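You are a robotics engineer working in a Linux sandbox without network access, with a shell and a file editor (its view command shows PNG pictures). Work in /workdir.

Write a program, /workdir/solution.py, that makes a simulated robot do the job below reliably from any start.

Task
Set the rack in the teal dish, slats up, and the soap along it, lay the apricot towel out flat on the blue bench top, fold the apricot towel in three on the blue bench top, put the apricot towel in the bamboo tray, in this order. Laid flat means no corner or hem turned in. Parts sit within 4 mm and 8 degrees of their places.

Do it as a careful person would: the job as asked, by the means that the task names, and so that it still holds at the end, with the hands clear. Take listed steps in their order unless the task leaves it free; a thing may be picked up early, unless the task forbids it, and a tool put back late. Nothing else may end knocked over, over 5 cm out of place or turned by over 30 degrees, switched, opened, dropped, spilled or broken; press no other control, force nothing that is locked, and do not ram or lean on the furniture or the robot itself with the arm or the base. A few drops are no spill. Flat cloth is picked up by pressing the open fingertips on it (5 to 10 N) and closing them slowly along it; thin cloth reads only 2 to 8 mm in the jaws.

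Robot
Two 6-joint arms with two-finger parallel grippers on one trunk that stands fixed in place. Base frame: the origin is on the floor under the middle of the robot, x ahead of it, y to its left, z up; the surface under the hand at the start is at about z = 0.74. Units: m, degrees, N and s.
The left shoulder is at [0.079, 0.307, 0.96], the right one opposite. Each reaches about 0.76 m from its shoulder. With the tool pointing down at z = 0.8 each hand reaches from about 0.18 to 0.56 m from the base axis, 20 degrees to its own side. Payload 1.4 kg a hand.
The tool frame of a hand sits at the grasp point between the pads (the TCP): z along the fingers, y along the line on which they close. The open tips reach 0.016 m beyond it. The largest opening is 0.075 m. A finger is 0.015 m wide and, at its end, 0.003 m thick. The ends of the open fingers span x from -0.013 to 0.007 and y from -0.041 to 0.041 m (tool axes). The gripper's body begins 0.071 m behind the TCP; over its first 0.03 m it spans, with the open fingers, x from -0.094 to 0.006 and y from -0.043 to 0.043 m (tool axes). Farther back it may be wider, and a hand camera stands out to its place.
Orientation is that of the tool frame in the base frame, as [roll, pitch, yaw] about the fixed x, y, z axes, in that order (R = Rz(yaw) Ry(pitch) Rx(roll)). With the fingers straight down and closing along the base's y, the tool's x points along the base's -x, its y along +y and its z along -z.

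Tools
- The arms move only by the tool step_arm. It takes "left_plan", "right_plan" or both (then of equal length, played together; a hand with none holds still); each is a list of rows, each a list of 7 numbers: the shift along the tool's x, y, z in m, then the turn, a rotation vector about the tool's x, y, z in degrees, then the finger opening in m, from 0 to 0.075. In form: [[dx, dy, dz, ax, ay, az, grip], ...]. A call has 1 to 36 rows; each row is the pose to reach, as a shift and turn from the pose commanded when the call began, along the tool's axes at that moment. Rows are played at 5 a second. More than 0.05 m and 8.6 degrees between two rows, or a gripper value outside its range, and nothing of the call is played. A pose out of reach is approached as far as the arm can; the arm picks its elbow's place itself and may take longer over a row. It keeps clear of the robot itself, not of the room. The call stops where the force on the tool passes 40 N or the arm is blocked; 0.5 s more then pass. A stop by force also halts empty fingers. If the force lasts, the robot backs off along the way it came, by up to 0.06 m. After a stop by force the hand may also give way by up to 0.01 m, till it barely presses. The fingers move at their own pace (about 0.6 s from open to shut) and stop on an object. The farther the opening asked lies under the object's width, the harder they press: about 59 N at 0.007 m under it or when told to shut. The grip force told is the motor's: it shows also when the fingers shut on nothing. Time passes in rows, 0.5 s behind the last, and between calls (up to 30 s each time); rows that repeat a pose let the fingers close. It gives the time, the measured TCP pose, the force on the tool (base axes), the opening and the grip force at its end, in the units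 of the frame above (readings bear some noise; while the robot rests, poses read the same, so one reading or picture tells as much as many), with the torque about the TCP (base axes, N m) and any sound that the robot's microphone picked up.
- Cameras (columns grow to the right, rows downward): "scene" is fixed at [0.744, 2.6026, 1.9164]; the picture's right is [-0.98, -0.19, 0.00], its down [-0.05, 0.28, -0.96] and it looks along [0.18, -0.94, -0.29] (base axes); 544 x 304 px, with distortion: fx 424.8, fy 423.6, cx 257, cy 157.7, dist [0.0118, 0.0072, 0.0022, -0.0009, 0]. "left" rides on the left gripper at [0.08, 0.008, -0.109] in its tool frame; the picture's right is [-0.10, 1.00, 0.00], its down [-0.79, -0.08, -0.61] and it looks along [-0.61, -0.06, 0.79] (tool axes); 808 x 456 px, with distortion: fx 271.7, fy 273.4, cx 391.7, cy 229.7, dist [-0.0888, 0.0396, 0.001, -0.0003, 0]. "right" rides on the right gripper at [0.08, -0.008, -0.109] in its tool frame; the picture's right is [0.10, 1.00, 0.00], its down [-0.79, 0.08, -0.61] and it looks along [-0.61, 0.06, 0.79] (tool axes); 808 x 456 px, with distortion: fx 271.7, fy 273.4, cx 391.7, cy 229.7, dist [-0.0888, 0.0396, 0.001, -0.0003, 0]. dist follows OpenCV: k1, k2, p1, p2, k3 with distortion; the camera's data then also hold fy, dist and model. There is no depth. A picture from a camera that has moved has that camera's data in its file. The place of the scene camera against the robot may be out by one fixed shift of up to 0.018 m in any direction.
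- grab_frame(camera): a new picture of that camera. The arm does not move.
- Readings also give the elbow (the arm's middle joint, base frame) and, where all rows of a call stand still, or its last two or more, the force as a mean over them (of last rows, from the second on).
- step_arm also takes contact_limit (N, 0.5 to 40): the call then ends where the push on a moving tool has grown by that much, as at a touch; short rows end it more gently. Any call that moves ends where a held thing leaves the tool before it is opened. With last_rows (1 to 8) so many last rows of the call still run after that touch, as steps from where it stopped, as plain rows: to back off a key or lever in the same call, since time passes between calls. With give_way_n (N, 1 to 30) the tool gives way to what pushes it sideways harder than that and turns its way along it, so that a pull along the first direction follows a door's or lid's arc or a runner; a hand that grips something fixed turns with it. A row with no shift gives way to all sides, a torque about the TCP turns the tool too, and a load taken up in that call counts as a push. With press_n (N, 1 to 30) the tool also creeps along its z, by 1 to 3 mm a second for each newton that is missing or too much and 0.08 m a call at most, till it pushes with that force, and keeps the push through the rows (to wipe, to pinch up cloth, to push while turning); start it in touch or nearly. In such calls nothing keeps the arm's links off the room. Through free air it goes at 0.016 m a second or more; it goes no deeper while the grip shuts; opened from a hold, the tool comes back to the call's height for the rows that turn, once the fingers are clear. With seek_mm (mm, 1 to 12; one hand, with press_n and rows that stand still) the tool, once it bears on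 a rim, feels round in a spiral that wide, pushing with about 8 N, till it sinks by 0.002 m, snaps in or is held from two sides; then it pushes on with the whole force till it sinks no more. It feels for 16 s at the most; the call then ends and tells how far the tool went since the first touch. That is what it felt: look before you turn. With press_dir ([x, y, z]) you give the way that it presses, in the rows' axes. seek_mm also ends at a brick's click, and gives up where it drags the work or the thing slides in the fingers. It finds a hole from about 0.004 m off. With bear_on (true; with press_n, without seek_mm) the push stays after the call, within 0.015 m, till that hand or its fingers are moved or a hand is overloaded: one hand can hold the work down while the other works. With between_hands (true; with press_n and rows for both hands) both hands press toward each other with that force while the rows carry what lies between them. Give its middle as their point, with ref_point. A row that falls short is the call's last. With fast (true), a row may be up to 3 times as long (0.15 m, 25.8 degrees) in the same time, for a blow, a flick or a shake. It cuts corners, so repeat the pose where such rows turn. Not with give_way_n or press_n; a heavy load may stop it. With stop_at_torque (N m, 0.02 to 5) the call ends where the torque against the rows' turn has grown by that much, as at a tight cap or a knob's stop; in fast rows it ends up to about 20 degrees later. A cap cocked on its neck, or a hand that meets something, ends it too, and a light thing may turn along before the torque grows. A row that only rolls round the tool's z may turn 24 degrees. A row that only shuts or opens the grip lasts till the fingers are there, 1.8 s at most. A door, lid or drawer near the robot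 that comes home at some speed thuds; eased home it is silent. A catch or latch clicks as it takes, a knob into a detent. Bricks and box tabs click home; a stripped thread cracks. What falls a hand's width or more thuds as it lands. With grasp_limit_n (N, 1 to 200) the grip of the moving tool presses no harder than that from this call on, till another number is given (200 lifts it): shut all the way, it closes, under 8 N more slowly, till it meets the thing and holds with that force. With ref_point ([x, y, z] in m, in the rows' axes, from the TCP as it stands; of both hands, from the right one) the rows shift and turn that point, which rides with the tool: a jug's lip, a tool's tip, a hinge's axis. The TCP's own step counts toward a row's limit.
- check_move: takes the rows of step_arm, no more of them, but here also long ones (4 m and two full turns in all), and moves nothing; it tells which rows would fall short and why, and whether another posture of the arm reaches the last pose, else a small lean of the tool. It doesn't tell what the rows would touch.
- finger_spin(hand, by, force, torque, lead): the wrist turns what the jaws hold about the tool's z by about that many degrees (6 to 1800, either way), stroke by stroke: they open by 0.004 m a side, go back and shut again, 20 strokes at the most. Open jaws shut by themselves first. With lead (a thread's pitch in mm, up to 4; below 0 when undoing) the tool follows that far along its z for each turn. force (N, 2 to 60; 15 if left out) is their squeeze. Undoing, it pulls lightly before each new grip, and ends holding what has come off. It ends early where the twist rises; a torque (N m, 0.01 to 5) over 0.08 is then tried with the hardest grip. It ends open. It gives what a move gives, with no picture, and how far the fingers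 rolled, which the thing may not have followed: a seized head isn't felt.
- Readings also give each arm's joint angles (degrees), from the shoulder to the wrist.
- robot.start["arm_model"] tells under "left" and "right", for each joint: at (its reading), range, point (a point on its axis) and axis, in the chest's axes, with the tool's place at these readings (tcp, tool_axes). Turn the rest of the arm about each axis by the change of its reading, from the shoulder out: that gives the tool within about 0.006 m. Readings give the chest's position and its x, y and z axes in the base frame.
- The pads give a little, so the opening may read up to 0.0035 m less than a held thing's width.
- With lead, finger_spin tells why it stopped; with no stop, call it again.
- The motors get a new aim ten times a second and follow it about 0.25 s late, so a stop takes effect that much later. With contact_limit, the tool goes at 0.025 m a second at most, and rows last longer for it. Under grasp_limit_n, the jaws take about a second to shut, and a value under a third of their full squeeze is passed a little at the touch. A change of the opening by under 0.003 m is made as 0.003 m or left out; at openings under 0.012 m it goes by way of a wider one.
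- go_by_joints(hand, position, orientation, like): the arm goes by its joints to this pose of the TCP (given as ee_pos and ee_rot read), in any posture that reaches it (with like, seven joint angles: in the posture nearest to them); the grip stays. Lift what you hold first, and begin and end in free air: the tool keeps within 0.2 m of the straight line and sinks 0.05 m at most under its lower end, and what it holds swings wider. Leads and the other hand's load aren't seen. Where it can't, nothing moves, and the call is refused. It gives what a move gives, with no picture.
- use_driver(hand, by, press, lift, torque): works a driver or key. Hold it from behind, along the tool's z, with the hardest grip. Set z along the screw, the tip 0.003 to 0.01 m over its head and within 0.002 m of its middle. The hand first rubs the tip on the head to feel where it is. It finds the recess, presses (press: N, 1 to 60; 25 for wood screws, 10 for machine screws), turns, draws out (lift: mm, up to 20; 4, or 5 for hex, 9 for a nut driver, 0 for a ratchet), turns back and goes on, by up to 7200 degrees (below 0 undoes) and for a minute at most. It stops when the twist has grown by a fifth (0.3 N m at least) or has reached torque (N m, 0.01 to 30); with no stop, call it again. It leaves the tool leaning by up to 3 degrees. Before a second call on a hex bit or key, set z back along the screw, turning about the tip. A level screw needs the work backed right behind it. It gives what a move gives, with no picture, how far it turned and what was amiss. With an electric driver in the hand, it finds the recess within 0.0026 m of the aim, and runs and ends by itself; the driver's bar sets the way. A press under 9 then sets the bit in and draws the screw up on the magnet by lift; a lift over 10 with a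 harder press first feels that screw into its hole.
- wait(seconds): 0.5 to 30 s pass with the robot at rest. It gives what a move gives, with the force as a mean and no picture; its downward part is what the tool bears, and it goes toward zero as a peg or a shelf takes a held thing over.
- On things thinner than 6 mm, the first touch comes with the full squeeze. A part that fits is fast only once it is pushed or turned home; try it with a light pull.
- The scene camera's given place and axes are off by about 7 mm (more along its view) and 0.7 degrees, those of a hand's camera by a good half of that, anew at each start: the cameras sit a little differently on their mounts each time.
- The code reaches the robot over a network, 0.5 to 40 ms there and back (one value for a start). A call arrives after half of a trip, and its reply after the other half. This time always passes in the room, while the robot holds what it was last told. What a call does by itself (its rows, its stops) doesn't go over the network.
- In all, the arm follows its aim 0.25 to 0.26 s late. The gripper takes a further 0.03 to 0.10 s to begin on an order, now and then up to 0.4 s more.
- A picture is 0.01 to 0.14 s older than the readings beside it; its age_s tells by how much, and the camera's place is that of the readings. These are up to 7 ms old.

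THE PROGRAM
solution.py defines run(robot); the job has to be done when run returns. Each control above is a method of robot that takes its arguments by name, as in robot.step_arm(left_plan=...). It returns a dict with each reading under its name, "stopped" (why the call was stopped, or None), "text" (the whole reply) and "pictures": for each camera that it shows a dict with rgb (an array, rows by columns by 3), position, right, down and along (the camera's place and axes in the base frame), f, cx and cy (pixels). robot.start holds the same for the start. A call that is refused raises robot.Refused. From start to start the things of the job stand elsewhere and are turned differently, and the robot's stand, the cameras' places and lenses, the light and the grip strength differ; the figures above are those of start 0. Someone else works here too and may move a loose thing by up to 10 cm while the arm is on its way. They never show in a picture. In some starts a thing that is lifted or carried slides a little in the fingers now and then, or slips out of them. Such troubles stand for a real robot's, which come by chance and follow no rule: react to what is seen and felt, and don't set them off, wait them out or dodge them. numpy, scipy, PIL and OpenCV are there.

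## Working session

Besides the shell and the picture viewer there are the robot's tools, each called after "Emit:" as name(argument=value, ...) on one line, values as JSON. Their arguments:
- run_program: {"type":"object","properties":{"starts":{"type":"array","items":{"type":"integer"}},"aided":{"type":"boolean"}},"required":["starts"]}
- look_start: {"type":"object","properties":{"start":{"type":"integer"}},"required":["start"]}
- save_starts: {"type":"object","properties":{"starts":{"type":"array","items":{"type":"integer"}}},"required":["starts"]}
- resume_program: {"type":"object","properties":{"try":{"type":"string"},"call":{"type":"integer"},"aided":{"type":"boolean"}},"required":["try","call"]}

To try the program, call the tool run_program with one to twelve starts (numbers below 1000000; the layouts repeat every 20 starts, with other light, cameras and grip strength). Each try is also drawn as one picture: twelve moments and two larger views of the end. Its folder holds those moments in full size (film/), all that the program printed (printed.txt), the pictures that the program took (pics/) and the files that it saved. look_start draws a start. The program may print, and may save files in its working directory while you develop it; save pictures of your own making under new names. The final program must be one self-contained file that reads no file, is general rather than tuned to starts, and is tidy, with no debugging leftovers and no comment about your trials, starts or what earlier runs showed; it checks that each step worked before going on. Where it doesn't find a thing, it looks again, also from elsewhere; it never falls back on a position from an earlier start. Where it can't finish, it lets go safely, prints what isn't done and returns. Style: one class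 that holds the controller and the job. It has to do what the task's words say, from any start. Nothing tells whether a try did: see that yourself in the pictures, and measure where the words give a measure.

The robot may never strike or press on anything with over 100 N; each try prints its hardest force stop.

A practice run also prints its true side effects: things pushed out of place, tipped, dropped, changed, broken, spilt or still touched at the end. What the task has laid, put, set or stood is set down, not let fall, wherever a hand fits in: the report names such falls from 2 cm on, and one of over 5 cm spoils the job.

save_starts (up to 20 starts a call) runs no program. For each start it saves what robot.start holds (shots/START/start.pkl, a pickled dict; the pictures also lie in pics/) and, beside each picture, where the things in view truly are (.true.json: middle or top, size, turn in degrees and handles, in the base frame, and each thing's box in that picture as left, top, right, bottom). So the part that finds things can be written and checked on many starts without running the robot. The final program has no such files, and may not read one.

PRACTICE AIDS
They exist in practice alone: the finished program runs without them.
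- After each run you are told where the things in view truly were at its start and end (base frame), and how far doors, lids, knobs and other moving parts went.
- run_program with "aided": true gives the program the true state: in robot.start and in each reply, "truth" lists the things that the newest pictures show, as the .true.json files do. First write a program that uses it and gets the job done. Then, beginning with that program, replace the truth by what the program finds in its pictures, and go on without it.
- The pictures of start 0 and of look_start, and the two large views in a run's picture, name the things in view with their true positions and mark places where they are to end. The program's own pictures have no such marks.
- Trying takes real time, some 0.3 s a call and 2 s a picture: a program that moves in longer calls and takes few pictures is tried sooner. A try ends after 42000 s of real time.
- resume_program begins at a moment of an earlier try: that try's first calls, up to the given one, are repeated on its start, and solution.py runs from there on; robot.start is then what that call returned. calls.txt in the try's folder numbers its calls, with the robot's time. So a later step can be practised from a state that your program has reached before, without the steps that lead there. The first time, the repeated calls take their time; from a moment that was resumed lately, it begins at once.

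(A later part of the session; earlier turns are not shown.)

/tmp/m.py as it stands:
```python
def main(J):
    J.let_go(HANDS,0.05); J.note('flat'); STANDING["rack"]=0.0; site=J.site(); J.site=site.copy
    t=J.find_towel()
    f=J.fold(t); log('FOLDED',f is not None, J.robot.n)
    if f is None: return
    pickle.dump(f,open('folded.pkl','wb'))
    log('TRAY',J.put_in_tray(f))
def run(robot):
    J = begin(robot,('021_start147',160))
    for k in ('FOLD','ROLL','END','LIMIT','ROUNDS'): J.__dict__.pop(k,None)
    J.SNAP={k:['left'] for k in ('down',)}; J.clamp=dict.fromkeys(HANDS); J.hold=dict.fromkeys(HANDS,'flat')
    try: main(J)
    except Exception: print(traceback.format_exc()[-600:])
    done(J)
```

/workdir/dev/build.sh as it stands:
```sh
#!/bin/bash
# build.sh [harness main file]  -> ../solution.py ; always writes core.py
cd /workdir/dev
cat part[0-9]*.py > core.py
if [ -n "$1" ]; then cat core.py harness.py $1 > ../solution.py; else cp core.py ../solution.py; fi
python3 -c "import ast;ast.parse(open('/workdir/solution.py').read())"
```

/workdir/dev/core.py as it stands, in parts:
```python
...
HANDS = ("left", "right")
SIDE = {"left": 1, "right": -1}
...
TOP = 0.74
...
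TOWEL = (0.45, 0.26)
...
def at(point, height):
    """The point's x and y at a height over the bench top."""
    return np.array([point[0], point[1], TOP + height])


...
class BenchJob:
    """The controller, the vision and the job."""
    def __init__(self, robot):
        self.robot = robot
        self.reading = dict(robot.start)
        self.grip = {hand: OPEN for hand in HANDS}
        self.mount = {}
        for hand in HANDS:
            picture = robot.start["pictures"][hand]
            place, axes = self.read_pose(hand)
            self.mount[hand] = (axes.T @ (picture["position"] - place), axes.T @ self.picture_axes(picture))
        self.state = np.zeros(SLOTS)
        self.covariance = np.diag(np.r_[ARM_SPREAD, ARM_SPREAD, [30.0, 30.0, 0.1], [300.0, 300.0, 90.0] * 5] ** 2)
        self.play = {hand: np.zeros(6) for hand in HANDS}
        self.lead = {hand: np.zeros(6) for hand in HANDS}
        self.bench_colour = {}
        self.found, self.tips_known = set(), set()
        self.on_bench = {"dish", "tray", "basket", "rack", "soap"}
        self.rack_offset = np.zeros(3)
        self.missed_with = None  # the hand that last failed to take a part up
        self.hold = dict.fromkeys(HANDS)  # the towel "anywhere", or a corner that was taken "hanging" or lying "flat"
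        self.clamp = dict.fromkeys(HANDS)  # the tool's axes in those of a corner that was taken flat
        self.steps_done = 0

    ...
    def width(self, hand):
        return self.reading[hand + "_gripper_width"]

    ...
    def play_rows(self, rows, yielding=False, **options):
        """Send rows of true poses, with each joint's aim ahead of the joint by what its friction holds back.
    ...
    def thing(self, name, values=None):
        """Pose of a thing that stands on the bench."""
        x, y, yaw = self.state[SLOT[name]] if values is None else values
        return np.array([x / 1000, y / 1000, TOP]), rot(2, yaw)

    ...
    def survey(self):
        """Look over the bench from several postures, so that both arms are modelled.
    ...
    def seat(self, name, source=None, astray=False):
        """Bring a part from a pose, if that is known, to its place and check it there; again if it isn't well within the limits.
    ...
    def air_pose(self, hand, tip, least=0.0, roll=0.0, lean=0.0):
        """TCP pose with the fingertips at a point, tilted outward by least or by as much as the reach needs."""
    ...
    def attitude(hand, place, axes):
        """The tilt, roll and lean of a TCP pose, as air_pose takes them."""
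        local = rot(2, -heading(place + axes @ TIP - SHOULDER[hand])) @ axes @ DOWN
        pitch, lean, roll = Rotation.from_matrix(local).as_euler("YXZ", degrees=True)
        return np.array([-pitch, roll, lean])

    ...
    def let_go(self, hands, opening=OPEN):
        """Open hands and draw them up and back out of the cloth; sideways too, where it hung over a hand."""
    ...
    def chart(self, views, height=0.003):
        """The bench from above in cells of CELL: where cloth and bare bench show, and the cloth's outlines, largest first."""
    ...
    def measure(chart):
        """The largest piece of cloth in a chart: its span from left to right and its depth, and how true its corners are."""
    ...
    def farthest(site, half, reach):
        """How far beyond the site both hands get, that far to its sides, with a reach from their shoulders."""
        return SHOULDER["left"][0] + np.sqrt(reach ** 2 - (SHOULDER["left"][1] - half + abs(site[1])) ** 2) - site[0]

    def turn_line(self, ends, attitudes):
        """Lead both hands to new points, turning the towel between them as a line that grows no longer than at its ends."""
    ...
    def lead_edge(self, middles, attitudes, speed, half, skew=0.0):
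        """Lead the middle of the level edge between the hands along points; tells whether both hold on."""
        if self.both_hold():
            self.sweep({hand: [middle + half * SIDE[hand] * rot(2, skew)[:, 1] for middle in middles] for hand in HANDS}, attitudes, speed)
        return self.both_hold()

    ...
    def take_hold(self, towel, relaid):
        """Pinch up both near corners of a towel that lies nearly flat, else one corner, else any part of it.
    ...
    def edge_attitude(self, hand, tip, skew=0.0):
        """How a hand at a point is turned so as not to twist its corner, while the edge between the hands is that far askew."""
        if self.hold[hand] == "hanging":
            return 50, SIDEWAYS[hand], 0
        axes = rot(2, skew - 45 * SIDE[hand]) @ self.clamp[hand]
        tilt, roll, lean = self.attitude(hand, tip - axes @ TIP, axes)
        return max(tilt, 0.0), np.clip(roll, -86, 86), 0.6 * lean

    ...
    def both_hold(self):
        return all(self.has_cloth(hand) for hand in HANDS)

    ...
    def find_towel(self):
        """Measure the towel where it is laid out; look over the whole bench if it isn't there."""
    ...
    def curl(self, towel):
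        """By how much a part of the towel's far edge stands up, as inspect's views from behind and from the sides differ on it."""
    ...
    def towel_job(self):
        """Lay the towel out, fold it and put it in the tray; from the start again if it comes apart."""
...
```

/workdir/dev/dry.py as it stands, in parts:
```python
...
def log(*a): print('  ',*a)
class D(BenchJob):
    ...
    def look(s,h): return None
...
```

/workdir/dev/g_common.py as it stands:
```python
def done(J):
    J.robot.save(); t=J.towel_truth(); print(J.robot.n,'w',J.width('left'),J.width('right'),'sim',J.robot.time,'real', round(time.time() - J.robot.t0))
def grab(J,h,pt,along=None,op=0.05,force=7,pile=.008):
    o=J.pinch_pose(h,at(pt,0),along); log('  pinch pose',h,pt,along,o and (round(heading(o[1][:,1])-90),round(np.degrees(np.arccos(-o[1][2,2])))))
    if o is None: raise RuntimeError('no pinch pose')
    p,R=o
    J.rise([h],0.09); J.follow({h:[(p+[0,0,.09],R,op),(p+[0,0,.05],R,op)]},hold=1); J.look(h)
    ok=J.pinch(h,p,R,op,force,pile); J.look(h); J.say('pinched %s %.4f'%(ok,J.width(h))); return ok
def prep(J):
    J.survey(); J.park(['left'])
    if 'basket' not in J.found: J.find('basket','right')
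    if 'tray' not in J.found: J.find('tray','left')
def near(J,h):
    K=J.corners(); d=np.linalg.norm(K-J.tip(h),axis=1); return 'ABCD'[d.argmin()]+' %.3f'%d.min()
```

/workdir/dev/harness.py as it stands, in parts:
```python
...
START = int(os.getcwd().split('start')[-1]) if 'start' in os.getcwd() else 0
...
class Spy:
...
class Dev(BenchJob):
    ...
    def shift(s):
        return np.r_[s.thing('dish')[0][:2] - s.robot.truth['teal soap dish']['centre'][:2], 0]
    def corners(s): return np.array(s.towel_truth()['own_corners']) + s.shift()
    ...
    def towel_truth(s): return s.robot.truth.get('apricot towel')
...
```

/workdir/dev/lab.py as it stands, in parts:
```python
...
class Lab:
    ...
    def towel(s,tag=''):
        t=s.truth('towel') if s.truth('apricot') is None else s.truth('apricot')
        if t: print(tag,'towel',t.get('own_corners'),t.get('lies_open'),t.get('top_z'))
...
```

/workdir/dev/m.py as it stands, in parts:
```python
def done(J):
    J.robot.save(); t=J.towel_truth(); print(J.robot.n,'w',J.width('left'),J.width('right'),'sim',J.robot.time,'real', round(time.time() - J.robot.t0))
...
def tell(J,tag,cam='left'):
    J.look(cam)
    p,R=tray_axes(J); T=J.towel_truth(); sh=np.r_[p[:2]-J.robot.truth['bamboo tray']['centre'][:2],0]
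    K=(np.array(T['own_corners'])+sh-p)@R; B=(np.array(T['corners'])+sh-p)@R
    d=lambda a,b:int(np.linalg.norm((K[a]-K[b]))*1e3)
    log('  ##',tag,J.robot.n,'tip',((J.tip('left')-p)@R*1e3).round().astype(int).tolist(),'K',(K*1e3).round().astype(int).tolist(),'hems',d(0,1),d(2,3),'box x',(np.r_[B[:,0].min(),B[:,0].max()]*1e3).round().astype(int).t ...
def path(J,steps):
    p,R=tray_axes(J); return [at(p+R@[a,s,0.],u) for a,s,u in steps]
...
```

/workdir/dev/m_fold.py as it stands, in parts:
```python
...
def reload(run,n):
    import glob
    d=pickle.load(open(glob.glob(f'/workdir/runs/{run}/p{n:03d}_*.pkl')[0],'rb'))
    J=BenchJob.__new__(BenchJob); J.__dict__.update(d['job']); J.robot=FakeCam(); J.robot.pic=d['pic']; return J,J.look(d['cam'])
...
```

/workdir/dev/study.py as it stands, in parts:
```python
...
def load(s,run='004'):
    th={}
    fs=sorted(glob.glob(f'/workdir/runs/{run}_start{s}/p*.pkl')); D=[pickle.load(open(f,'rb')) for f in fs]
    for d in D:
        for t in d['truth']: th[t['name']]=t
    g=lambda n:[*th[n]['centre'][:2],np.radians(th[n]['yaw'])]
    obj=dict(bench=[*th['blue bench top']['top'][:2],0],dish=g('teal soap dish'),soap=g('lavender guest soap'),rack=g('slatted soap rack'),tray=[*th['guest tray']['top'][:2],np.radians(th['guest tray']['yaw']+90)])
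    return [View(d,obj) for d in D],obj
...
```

```bash
cd /workdir/dev; grep -n "def play_rows" -B2 -A62 part1_motion.py; grep -n "def step" -A14 part1_motion.py; sed -n 238,250p ../runs/061_start635/calls.txt; python3 - <<'P'
import json,glob
seen={}
for f in sorted(glob.glob('/workdir/shots/*/pics/000_scene.true.json')):
    s=int(f.split('/')[3]); d=json.load(open(f)); d=d if isinstance(d,list) else d.get('things',d)
    for t in d:
        if isinstance(t,dict) and t.get('name')=='teal soap dish': seen.setdefault(s%20,(t['centre'][:2],t['yaw']))
print(sorted(seen.items()))
P
```

```text
104-        return max(np.linalg.norm(b[0] - a[0]) / length, np.linalg.norm(turn_of(b[1] @ a[1].T)) / angle)
105-
106:    def play_rows(self, rows, yielding=False, **options):
107-        """Send rows of true poses, with each joint's aim ahead of the joint by what its friction holds back.
108-
109-        What else an arm falls short by is made up for in the next call; yielding arms don't pull against each other for it.
110-        """
111-        aims, limits = {}, np.array([0.0495, 8.5]) * (3 if options.get("fast") else 1)
112-        for hand in rows:
113-            self.free_elbow(hand)
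114-            before, lead = self.joints(hand), self.lead[hand]
115-            aims[hand] = [(before + lead, rows[hand][0][2])]
116-            for (place, axes, opening), lift in zip(rows[hand], self.lifts_over_soap(rows[hand])):
117-                q = self.bent(self.inverse(hand, place + [0, 0, lift], axes)[0] - self.offsets(hand), LEAST_BEND)
118-                lead = np.clip(lead + 12 * (q - before), -FRICTION, FRICTION)
119-                aims[hand].append((q + lead, opening))
120-                before = q
121-        i = 1
122-        while i < len(next(iter(aims.values()))):
123-            if all(self.stride(self.forward(hand, aim[i - 1][0]), self.forward(hand, aim[i][0]), *limits) <= 1
124-                   for hand, aim in aims.items()):
125-                i += 1
126-            else:
127-                for aim in aims.values():
128-                    aim.insert(i, ((aim[i - 1][0] + aim[i][0]) / 2, aim[i][1]))
129-        for first in range(0, i - 1, 36):
130-            plans = {}
131-            for hand, aim in aims.items():
132-                p0, r0 = self.forward(hand, aim[first][0])
133-                poses = [(*self.forward(hand, q), opening) for q, opening in aim[first + 1:first + 37]]
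134-                plans[hand + "_plan"] = [[float(v) for v in (*(r0.T @ (p - p0)), *turn_of(r0.T @ r), opening)]
135-                                         for p, r, opening in poses]
136-            stopped = self.step(**plans, **options)
137-            if any(np.linalg.norm(self.forward(hand, aim[:first + 37][-1][0])[0] - self.read_pose(hand)[0]) > 0.04
138-                   for hand, aim in aims.items()):
139-                stopped = stopped or "fell short"
140-            for hand, aim in aims.items():
141-                self.lead[hand] = np.zeros(6) if stopped else self.lead_left(hand, aim[:first + 37][-1][0], yielding)
142-            if stopped:
143-                return stopped
144-        return None
145-
146-    def lifts_over_soap(self, rows):
147-        """By how much each row is raised, so that the hand's camera passes over the soap once that is in its place."""
148-        cameras = np.array([place + axes @ CAMERA_BODY for place, axes, _ in rows])
149-        over = (self.distance("dish", cameras) < 0.03) & (self.steps_done > 1)
150-        lacks, count = over * (TOP + STANDING["dish"] + CAMERA_CLEAR - cameras[:, 2]), np.arange(len(rows))
151-        lifts = np.max(lacks - 0.012 * np.abs(count - count[:, None]), 1)
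152-        return np.maximum(0.0, np.r_[lifts[:-1], lacks[-1]])
153-
154-    @staticmethod
155-    def bent(q, least):
156-        """Joint angles with the elbow bent by that much at least, and the hand turned as before."""
157-        return q + max(0.0, least - q[2]) * np.array([0, -0.5, 1, -0.5, 0, 0])
158-
159-    def free_elbow(self, hand):
160-        """Bend an elbow again that has gone through the straight arm; rows can't do that."""
161-        if self.reading[hand + "_joint angles"][3] < 16:
162-            q = self.bent(self.joints(hand), LEAST_BEND + 10)
163-            place, axes = self.forward(hand, q)
164-            self.reading.update(self.robot.go_by_joints(
165-                hand=hand, position=place.tolist(), like=np.insert(q, 2, 0.0).tolist(),
166-                orientation=Rotation.from_matrix(axes).as_euler("xyz", degrees=True).tolist()))
167-            self.lead[hand] = np.zeros(6)
168-
61:    def step(self, **arguments):
62-        reply = self.robot.step_arm(**arguments)
63-        self.reading.update(reply)
64-        return reply["stopped"]
65-
66-    def between(self, hand, start, end, count):
67-        """Poses from start to end: in a straight line where the arm can follow that, else by its joints."""
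68-        parts = np.arange(1, count + 1) / count
69-        line = [start[0] + (end[0] - start[0]) * t for t in parts]
70-        change = turn_of(end[1] @ start[1].T)
71-        q0, q1 = self.inverse(hand, *start)[0], self.inverse(hand, *end)[0]
72-        by_joints = [self.forward(hand, q0 + (q1 - q0) * t) for t in parts]
73-        least = min(0.0, self.slack(hand, *start), self.slack(hand, *end)) - 1.0
74-        for way in ([(p, turn(change * t) @ start[1]) for p, t in zip(line, parts)],
75-                    [(p, pose[1]) for p, pose in zip(line, by_joints)]):
238 320.7 s step_arm
239 323.1 s step_arm
240 323.9 s step_arm
241 325.8 s step_arm
242 325.8 s grab_frame
243 325.9 s grab_frame
244 329.3 s step_arm
245 329.3 s grab_frame
246 329.4 s grab_frame
247 333.4 s step_arm
248 333.4 s grab_frame
249 335.6 s step_arm
250 335.6 s grab_frame
[(0, ([0.384, -0.089], 101.0)), (1, ([0.316, -0.018], 171.0)), (2, ([0.275, -0.086], -85.0)), (3, ([0.348, -0.039], 94.0)), (4, ([0.328, -0.144], 9.0)), (5, ([0.446, 0.018], -78.0)), (6, ([0.337, -0.116], 12.0)), (7, ([0.423, -0.034], -88.0)), (8, ([0.404, -0.127], -80.0)), (9, ([0.348, -0.137], -114.0)), (10, ([0.379, -0.026], -168.0)), (11, ([0.431, 0.084], 41.0)), (12, ([0.344, -0.023], -26.0)), (13, ([0.446, 0.017], -115.0)), (14, ([0.28, -0.088], 174.0)), (15, ([0.446, -0.112], -163.0)), (16, ([0.425, 0.071], -166.0)), (17, ([0.353, -0.065], -102.0)), (18, ([0.359, -0.096], -111.0)), (19, ([0.436, 0.048], -112.0))]
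```

```bash
cd /workdir/dev; cat > m_fling.py <<'P'
class FakeCam:
    def grab_frame(s,camera): return {'pictures':{camera:s.pic}}
def reload(run,n):
    import glob
    d=pickle.load(open(glob.glob(f'/workdir/runs/{run}/p{n:03d}_*.pkl')[0],'rb'))
    J=BenchJob.__new__(BenchJob); J.__dict__.update(d['job']); J.robot=FakeCam(); J.robot.pic=d['pic']; return J,J.look(d['cam'])
def land(J,var):
    site,half=J.site(),TOWEL[0]/2-.03
    ends={h:at(site+[.13,half*SIDE[h],0],.34) for h in HANDS}; att={h:J.edge_attitude(h,ends[h]) for h in HANDS}
    J.turn_line(ends,att); far=min(.37,J.farthest(site,half,.77)); P=lambda st:[at(site+[a,0,0],u) for a,u in st]
    if var is None:
        J.lead_edge(P([(far,.28)]),att,.13,half); J.lead_edge(P([(far,.25),(.65*far,.18)]),att,.11,half)
    else:
        far=min(.37,J.farthest(site,half,var[0])); mid=P([(far+a,u) for a,u in var[1]])
        flat={h:J.attitude(h,*J.air_pose(h,at(site+[far,half*SIDE[h],0],.23),*att[h])) for h in HANDS}
        J.lead_edge(mid[:1],flat,.13,half); t=J.reading['time_s']
        rows={h:[(*J.air_pose(h,m+[0,half*SIDE[h],0],*flat[h]),0.0) for m in mid[1:]] for h in HANDS}
        st=J.play_rows(rows,yielding=True,fast=True); log('   fling took %.2f for %d rows'%(J.reading['time_s']-t,len(mid)-1),st,{h:flat[h].round() for h in HANDS})
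    J.robot.grab_frame(camera='scene'); K=J.corners()-site; K=K[np.argsort(K[:,2])[:2]]; K=K[np.argsort(-K[:,1])]
    box=(np.array(J.towel_truth()['corners'])+J.shift()-site)[:,0].max()
    return site,half,att,far,'far %.3f low corners %s box %.3f w %.4f %.4f'%(far,(K*1e3).round().astype(int).tolist(),box,J.width('left'),J.width('right'))
def finish(J,site,half,att):
    J.lead_edge([at(site+[a,0,0],u) for a,u in ((.085,.06),(.05,.035),(.025,.028),(.025,.012))],att,.11,half); J.let_go(HANDS,.05)
    return J.find_towel()
D=[(0,.235),(-.015,.205),(-.04,.19),(-.07,.18),(-.09,.175)]
VARS=dict(P=None,
 B=(.77,[(-.1,.29),(-.05,.28),(0,.27)]+D),
 C=(.77,[(-.15,.3),(-.075,.285),(0,.27)]+D),
 E=(.77,[(-.15,.3),(-.1,.29),(-.05,.28),(0,.27)]+D),
 F=(.77,[(-.15,.3),(-.075,.285),(0,.27),(0,.265)]+D),
 G=(.77,[(-.15,.3),(-.075,.28),(0,.25),(0,.205)]+D[2:]),
 H=(.75,[(-.15,.3),(-.075,.285),(0,.27)]+D),
 I=(.75,[(-.12,.29),(0,.27),(0,.26)]+D))
PLAN='P B C E F G H I C!'.split()
def run(robot):
    name,n,last='061_start635',242,246
    L=[reload(name,n+k) for k in (0,1,3,4)]; towel=L[-1][0].measure(L[-1][0].chart([l[1] for l in L]))
    J=Dev.__new__(Dev); J.__dict__.update(L[-1][0].__dict__); J.robot=spy=Spy(robot,last); spy.job=J
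    J.reading.update(spy.wait(seconds=.5)); J.steps_done=2; spy.grab_frame(camera='scene')
    try:
        for v in PLAN:
            if not all(J.hold.values()): J.take_hold(towel,0)
            if not J.both_hold(): log('  ## LOST'); break
            site,half,att,far,txt=land(J,VARS[v[0]]); log('  ## LAND',v,txt)
            if '!' in v: towel=finish(J,site,half,att); log('  ## RESULT',v,'share %.3f curl %.3f'%(towel.area/.117,J.curl(towel)),J.towel_truth()['lies_open'])
            if time.time()-spy.t0>600: break
    except Exception: print(traceback.format_exc()[-900:])
    done(J)
P
cat g_common.py m_fling.py > m.py; ./build.sh m.py; cat dry.py | head -40
```

```text
# kinematic dry run of an experiment: dry.py file layout
from lay import *
import guard,traceback,sys
def log(*a): print('  ',*a)
class D(BenchJob):
    worst=1
    def note(s,*a): print('  #',*a,[(s.tip(h)-[0,0,TOP]).round(3).tolist() for h in HANDS],[s.attitude(h,*s.pose(h)).round().tolist() for h in HANDS],'gap %.3f'%s.worst); s.worst=1
    def look(s,h): return None
    def step(s,**k):
        P={h:s.read_pose(h) for h in HANDS}; n=max(len(k.get(h+'_plan',[])) for h in HANDS)
        g,who=min(guard.gap(*[(P[h][0]+P[h][1]@k[h+'_plan'][i][:3],P[h][1]@turn(k[h+'_plan'][i][3:6])) if h+'_plan' in k else P[h] for h in HANDS],True) for i in range(n))
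        s.worst=min(s.worst,g); s.rows=getattr(s,'rows',0)+n+2.5
        if g<.012: print('   GUARD',round(g,3),[int(w) for w in who],[f.name for f in traceback.extract_stack()[-6:-2]])
        for h in HANDS:
            if h+'_plan' in k:
                p0,r0=s.read_pose(h); worst=99; low=1
                for r in k[h+'_plan']:
                    p,R=p0+r0@r[:3],r0@turn(r[3:6]); q,st=s.inverse(h,p,R); worst=min(worst,(q-JOINT_LOW).min(),(JOINT_HIGH-q).min(),(FULL_STRETCH-st)*1e3)
                    c=p+R@CAMERA_BODY; low=min(low,c[2]-TOP-s.obstacle_height(c,.025))
                if worst<1: print('   SHORT',h,round(worst,1),q.round(),[f.name for f in traceback.extract_stack()[-6:-2]])
                if low<.025: print('   CAMERA',h,round(low,3),[f.name for f in traceback.extract_stack()[-6:-2]])
                if 'press_n' in k: p=p-[0,0,min(.03,s.tip(h)[2]-TOP-.003)]
                s.reading[h+'_ee_pos']=p; s.reading[h+'_ee_rot']=Rotation.from_matrix(R).as_euler('xyz',degrees=True); s.reading[h+'_gripper_width']=max(r[6],.003); s.lead[h]=np.zeros(6)
if __name__=='__main__':
    exec(open(sys.argv[1]).read()); snap=lambda J,h,t:J.note(t)
    J,T=layout(7,D); J.corners=lambda:np.array([[495,-174,748],[754,-189,743],[754,258,743],[506,256,744]])/1e3
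    J.follow({h:[(*J.air_pose(h,at((.52,.04+.19*SIDE[h]),.02)),0.)] for h in HANDS}); main(J); print('sim',J.rows/5)
```

Emit:
resume_program(try="061_start635", call=246, aided=true)

```text
start 635: the program ran to its end; ended at 448 s after 63 calls; force stops 0; side effects: none; picture: runs/063_start635/film.png
truly, at the start (base frame, m): teal soap dish middle [0.446, -0.112, 0.748], turned -163.0 degrees; slatted soap rack middle [0.419, -0.249, 0.751], turned -66.0 degrees; lavender guest soap middle [0.4, -0.003, 0.752], turned -18.0 degrees; apricot towel middle [0.479, -0.44, 0.76], its own corners [[0.387, -0.346, 0.769], [0.387, -0.526, 0.747], [0.563, -0.537, 0.782], [0.571, -0.347, 0.747]], 31% lying open; blue bench top top [0.678, 0.02, 0.74], turned -90.0 degrees; guest tray top [0.523, 0.386, 0.745], turned -86.0 degrees; towel basket middle [0.481, -0.44, 0.757], turned -90.0 degrees
truly, at the end (base frame, m): teal soap dish middle [0.446, -0.112, 0.748], turned -163.0 degrees; slatted soap rack middle [0.446, -0.112, 0.755], turned 17.0 degrees; lavender guest soap middle [0.446, -0.112, 0.778], turned 17.0 degrees; apricot towel middle [0.66, -0.075, 0.743], its own corners [[0.521, -0.288, 0.744], [0.781, -0.305, 0.743], [0.778, 0.144, 0.743], [0.524, 0.141, 0.748]], 98% lying open; blue bench top top [0.678, 0.02, 0.74], turned -90.0 degrees; guest tray top [0.523, 0.386, 0.745], turned -86.0 degrees; towel basket middle [0.481, -0.44, 0.757], turned -90.0 degrees; bamboo tray middle [0.523, 0.386, 0.75], turned -86.0 degrees; small red t-shirt middle [0.874, 0.47, 0.774], its own corners (two of the hem, then the upper outer ends) [[0.887, 0.438, 0.752], [0.893, 0.464, 0.745], [0.959, 0.531, 0.745], [0.775, 0.44,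 0.746]], the middle of its top edge [0.856, 0.513, 0.746], 21% lying open; dry washing basket middle [0.873, 0.469, 0.765], turned -88.0 degrees
309 w 0.0748 0.075 sim 447.4 real 391
```

```bash
cd /workdir; grep -E "LAND|RESULT|fling took|LOST" runs/063_start635/log.txt; grep -E " land" runs/063_start635/log.txt | head -20 | cut -c1-220
```

```text
  ## LAND P far 0.286 low corners [[238, 216, 3], [279, -228, 4]] box 0.279 w 0.0037 0.0043
   fling took 1.90 for 7 rows None {'left': array([ 86., -15.,  -2.]), 'right': array([77., 30.,  2.])}
  ## LAND B far 0.286 low corners [[250, 204, 3], [249, -235, 5]] box 0.255 w 0.0037 0.0043
   fling took 2.00 for 7 rows None {'left': array([ 86., -15.,  -2.]), 'right': array([77., 30.,  2.])}
  ## LAND C far 0.286 low corners [[266, 209, 3], [215, -215, 4]] box 0.266 w 0.0037 0.0043
   fling took 2.10 for 8 rows None {'left': array([ 86., -15.,  -2.]), 'right': array([77., 30.,  2.])}
  ## LAND E far 0.286 low corners [[260, 210, 3], [213, -216, 4]] box 0.260 w 0.0037 0.0043
   fling took 2.20 for 8 rows None {'left': array([ 86., -15.,  -2.]), 'right': array([77., 30.,  2.])}
  ## LAND F far 0.286 low corners [[183, 203, 5], [247, -238, 10]] box 0.247 w 0.0037 0.0043
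   fling took 1.70 for 6 rows None {'left': array([ 86., -15.,  -2.]), 'right': array([77., 30.,  2.])}
  ## LAND G far 0.286 low corners [[258, 205, 3], [241, -236, 11]] box 0.258 w 0.0037 0.0043
   fling took 2.00 for 7 rows None {'left': array([ 77., -15.,  -2.]), 'right': array([70., 30.,  2.])}
  ## LAND H far 0.265 low corners [[239, 209, 3], [203, -228, 8]] box 0.239 w 0.0037 0.0043
   fling took 2.00 for 7 rows None {'left': array([ 77., -15.,  -2.]), 'right': array([70., 30.,  2.])}
  ## LAND I far 0.265 low corners [[165, 204, 4], [206, -227, 7]] box 0.206 w 0.0036 0.0043
   fling took 1.90 for 7 rows None {'left': array([ 86., -15.,  -2.]), 'right': array([77., 30.,  2.])}
  ## LAND C! far 0.286 low corners [[268, 207, 3], [222, -226, 5]] box 0.268 w 0.0036 0.0043
  ## RESULT C! share 0.987 curl 0.001 0.98
```

```bash
cd /workdir; grep -E "land|LAND|finish|##" runs/063_start635/log.txt | cut -c1-200 | head -50
```

```text
  ## corners [([0.541, -0.291], 48, 0.09, 'A7'), ([0.801, 0.153], -128, 0.1, 'C46'), ([0.531, 0.13], -39, 0.1, 'D9')]
  ## again [([0.535, 0.13], -42, 0.085, 'D10')]
  ## corners [([0.548, -0.296], 58, 0.075, 'A9'), ([0.81, -0.289], 130, 0.1, 'B6'), ([0.761, 0.169], -115, 0.095, 'C7')]
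  ## again [([0.544, -0.289], 53, 0.075, 'A5')]
265 363.7 play_rows<sweep<turn_line<land 16 L[0.653 0.119 0.337] w0.0037 F[-5.6, 0.6, -3.6] R[ 0.652 -0.254  0.33 ] w0.0043 F[2.9, 1.6, 0.7] 
266 366.4 play_rows<sweep<lead_edge<land 11 L[0.812 0.119 0.289] w0.0037 F[-0.8, -1.2, 1.6] R[ 0.813 -0.256  0.28 ] w0.0043 F[-5.3, 0.1, -1.0] 
267 370.0 play_rows<sweep<lead_edge<land 15 L[0.719 0.118 0.184] w0.0037 F[2.9, -1.7, 0.2] R[ 0.718 -0.256  0.172] w0.0043 F[4.6, 1.8, 1.0] 
  ## LAND P far 0.286 low corners [[238, 216, 3], [279, -228, 4]] box 0.279 w 0.0037 0.0043
269 372.8 play_rows<sweep<turn_line<land 11 L[0.659 0.121 0.331] w0.0037 F[-7.3, 0.6, -5.3] R[ 0.655 -0.254  0.339] w0.0043 F[0.8, 2.1, -0.7] 
270 375.1 play_rows<sweep<lead_edge<land 9 L[0.709 0.119 0.274] w0.0037 F[-0.1, -1.0, 0.4] R[ 0.708 -0.255  0.284] w0.0043 F[-0.5, 1.4, 0.7] 
271 377.0 play_rows<land 7 L[0.72  0.118 0.171] w0.0037 F[3.9, -1.8, -1.3] R[ 0.725 -0.255  0.177] w0.0043 F[6.1, 1.7, -2.3] 
  ## LAND B far 0.286 low corners [[250, 204, 3], [249, -235, 5]] box 0.255 w 0.0037 0.0043
273 380.9 play_rows<sweep<turn_line<land 16 L[0.657 0.12  0.339] w0.0037 F[-6.8, 0.8, -3.8] R[ 0.653 -0.256  0.343] w0.0043 F[5.5, 3.7, 2.3] 
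274 383.2 play_rows<sweep<lead_edge<land 9 L[0.657 0.12  0.298] w0.0037 F[0.8, -2.3, 1.4] R[ 0.658 -0.255  0.306] w0.0043 F[1.4, 2.1, 0.7] 
275 385.2 play_rows<land 7 L[0.721 0.119 0.172] w0.0037 F[3.6, -2.3, -1.4] R[ 0.724 -0.254  0.185] w0.0043 F[3.6, 1.0, -1.0] 
  ## LAND C far 0.286 low corners [[266, 209, 3], [215, -215, 4]] box 0.266 w 0.0037 0.0043
277 389.2 play_rows<sweep<turn_line<land 16 L[0.656 0.119 0.342] w0.0037 F[3.4, -3.3, 1.9] R[ 0.654 -0.257  0.345] w0.0043 F[2.1, 2.3, -0.1] 
278 391.5 play_rows<sweep<lead_edge<land 9 L[0.657 0.12  0.295] w0.0037 F[-0.9, -1.0, 1.2] R[ 0.657 -0.255  0.306] w0.0043 F[2.4, 1.6, 0.7] 
279 393.6 play_rows<land 8 L[0.72  0.12  0.175] w0.0037 F[5.6, -3.4, -2.1] R[ 0.724 -0.254  0.186] w0.0043 F[3.9, 1.1, -1.7] 
  ## LAND E far 0.286 low corners [[260, 210, 3], [213, -216, 4]] box 0.260 w 0.0037 0.0043
281 397.4 play_rows<sweep<turn_line<land 16 L[0.657 0.12  0.338] w0.0037 F[2.7, -2.6, 1.5] R[ 0.652 -0.256  0.348] w0.0043 F[2.0, 2.7, 1.4] 
282 399.7 play_rows<sweep<lead_edge<land 9 L[0.657 0.12  0.299] w0.0037 F[0.1, -2.1, 1.4] R[ 0.657 -0.256  0.301] w0.0043 F[0.6, 1.8, 1.4] 
283 401.9 play_rows<land 8 L[0.72  0.12  0.174] w0.0037 F[5.2, -2.5, -2.1] R[ 0.724 -0.255  0.179] w0.0043 F[6.0, 1.7, -1.3] 
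  ## LAND F far 0.286 low corners [[183, 203, 5], [247, -238, 10]] box 0.247 w 0.0037 0.0043
285 405.7 play_rows<sweep<turn_line<land 16 L[0.658 0.12  0.334] w0.0037 F[-0.8, -1.2, -0.9] R[ 0.652 -0.258  0.339] w0.0043 F[-3.1, 0.4, -2.3] 
286 408.1 play_rows<sweep<lead_edge<land 9 L[0.657 0.12  0.302] w0.0037 F[0.1, -1.6, 1.1] R[ 0.659 -0.256  0.306] w0.0043 F[1.6, 1.9, 0.8] 
287 409.8 play_rows<land 6 L[0.721 0.119 0.179] w0.0037 F[7.3, -2.4, -0.6] R[ 0.724 -0.256  0.187] w0.0043 F[7.3, 2.2, -2.1] 
  ## LAND G far 0.286 low corners [[258, 205, 3], [241, -236, 11]] box 0.258 w 0.0037 0.0043
289 413.7 play_rows<sweep<turn_line<land 16 L[0.658 0.119 0.335] w0.0037 F[-7.4, 0.2, -4.9] R[ 0.651 -0.259  0.346] w0.0043 F[-0.8, 1.4, -1.6] 
290 415.8 play_rows<sweep<lead_edge<land 7 L[0.637 0.12  0.301] w0.0037 F[3.4, -4.0, 0.4] R[ 0.637 -0.257  0.309] w0.0043 F[5.4, 1.8, 0.8] 
291 417.8 play_rows<land 7 L[0.701 0.12  0.184] w0.0037 F[6.1, -2.6, -2.3] R[ 0.705 -0.256  0.19 ] w0.0043 F[4.9, 2.1, -0.8] 
  ## LAND H far 0.265 low corners [[239, 209, 3], [203, -228, 8]] box 0.239 w 0.0037 0.0043
293 421.4 play_rows<sweep<turn_line<land 14 L[0.657 0.119 0.341] w0.0037 F[-5.0, -1.0, -3.2] R[ 0.651 -0.258  0.348] w0.0043 F[3.0, 1.7, 2.2] 
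294 423.4 play_rows<sweep<lead_edge<land 7 L[0.667 0.12  0.292] w0.0037 F[1.0, -2.6, 1.1] R[ 0.667 -0.257  0.297] w0.0043 F[0.6, 2.0, 0.5] 
295 425.4 play_rows<land 7 L[0.702 0.121 0.188] w0.0036 F[4.7, -2.6, -0.9] R[ 0.705 -0.255  0.186] w0.0043 F[3.7, 2.4, -0.3] 
  ## LAND I far 0.265 low corners [[165, 204, 4], [206, -227, 7]] box 0.206 w 0.0036 0.0043
297 428.8 play_rows<sweep<turn_line<land 14 L[0.656 0.119 0.342] w0.0036 F[2.8, -2.7, 0.8] R[ 0.654 -0.259  0.346] w0.0043 F[2.9, 2.9, 0.2] 
298 431.2 play_rows<sweep<lead_edge<land 9 L[0.658 0.119 0.302] w0.0036 F[0.3, -1.9, 1.4] R[ 0.658 -0.258  0.303] w0.0043 F[1.5, 2.2, 0.6] 
299 433.1 play_rows<land 7 L[0.723 0.119 0.181] w0.0036 F[4.8, -3.6, -2.1] R[ 0.723 -0.258  0.184] w0.0043 F[4.4, 2.6, -1.2] 
  ## LAND C! far 0.286 low corners [[268, 207, 3], [222, -226, 5]] box 0.268 w 0.0036 0.0043
301 436.9 play_rows<sweep<lead_edge<finish 16 L[0.56  0.116 0.016] w0.0034 F[-1.6, -1.9, -0.5] R[ 0.559 -0.258  0.018] w0.0043 F[-5.3, 1.0, -0.1] 
302 439.4 set_grip<let_go<finish 3 L[0.553 0.126 0.012] w0.0498 F[-3.7, 0.8, 0.4] R[ 0.559 -0.251  0.017] w0.0504 F[1.6, 0.0, -0.3] 
303 441.8 play_rows<sweep<let_go<finish 9 L[0.516 0.143 0.102] w0.0498 F[3.2, -3.0, 0.2] R[ 0.527 -0.282  0.119] w0.0504 F[7.4, 1.4, 0.4] 
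  ## inspect0 306 mid [ 0.66  -0.076] yaw -1 span 0.437 depth 0.277 ext [0.283 0.448] area 0.1156 diag 0.502 flat True TRUE 0.98 top 10 diag 502 514 [[518, -287, 4], [778, -304, 3], [775, 145, 3], [52
  ## inspect 309 mid [ 0.661 -0.075] yaw 0 span 0.440 depth 0.275 ext [0.284 0.452] area 0.1155 diag 0.506 flat True TRUE 0.98 top 10 diag 502 514 [[518, -287, 4], [778, -304, 3], [775, 145, 3], [521,
  ## RESULT C! share 0.987 curl 0.001 0.98
```

```bash
cd /workdir/dev; cat > m_land.py <<'P'
class Over(BaseException): pass
class Exp(Dev):
    count=START//20; tag=None; prev=0
    def look(s,h):
        if time.time()-s.robot.t0>41*60: raise Over
        return super().look(h)
    def lay_down(s):
        if "hanging" in s.hold.values(): s.tag=None; return super().lay_down()
        site,half=s.site(),TOWEL[0]/2-.03; v='QPRV'[s.count%4]; s.count+=1
        ends={h:at(site+[.13,half*SIDE[h],0],.34) for h in HANDS}; att={h:s.edge_attitude(h,ends[h]) for h in HANDS}
        s.turn_line(ends,att); far=min(.37,s.farthest(site,half,.77)); P=lambda st:[at(site+[a,0,0],u) for a,u in st]
        tail=[(.085,.06),(.05,.035),(.025,.028),(.025,.012)]
        if v=='R':
            mid=P([(far+a,u) for a,u in [(-.15,.3),(-.075,.285),(0,.27),(0,.235),(-.015,.205),(-.04,.19),(-.07,.18),(-.09,.175)]])
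            flat={h:s.attitude(h,*s.air_pose(h,at(site+[far,half*SIDE[h],0],.23),*att[h])) for h in HANDS}
            ok=s.lead_edge(mid[:1],flat,.13,half)
            if ok: s.play_rows({h:[(*s.air_pose(h,m+[0,half*SIDE[h],0],*flat[h]),0.0) for m in mid[1:]] for h in HANDS},yielding=True,fast=True)
            rest=tail
        else:
            st=dict(P=[(far,.28),(far,.25),(.65*far,.18)],Q=[(far,.31),(far,.285),(far-.025,.235),(.65*far,.17)],V=[(far,.3),(far,.275),(far-.04,.235),(.62*far,.175)])[v]
            ok=s.lead_edge(P(st[:1]),att,.13,half); rest=st[1:]+tail
        if ok and s.lead_edge(P(rest),att,.11,half):
            s.let_go(HANDS,.05); s.tag='%s far %.3f'%(v,far)
    def find_towel(s):
        t=super().find_towel(); T=s.towel_truth(); sh=t.area/.117
        if s.tag:
            K=s.corners()-s.site(); K=K[np.argsort(K[:,0])]
            log('  ## RESULT',START,s.robot.n,s.tag,'prev %.2f share %.3f curl %.3f flat %d true %s top %d'%(s.prev,sh,s.curl(t),Dev.lies_flat(s,t,.96),T['lies_open'],(T['top_z']-TOP)*1e3),(K[:,0]*1e3).round().astype(int).tolist(),(K[:,2]*1e3).round().astype(int).tolist())
        s.tag=None; s.prev=sh; return t
    def lies_flat(s,t,share=.96): return False
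    def take_hold(s,t,relaid): return super().take_hold(t,0 if t.area>.88*.117 else relaid)
def run(robot):
    spy=Spy(robot); J=Exp(spy); spy.job=J
    try:
        J.survey()
        for name in ('rack','soap'): J.seat(name,J.thing(name) if name in J.found else None); J.steps_done+=1
        J.towel_job()
    except Over: pass
    except Exception: print(traceback.format_exc()[-900:])
    done(J)
P
cat g_common.py m_land.py > m.py; ./build.sh m.py; cd /tmp; python3 -c "
import sys; sys.path.insert(0,'/workdir'); import solution"
```

```text
(no output)
```

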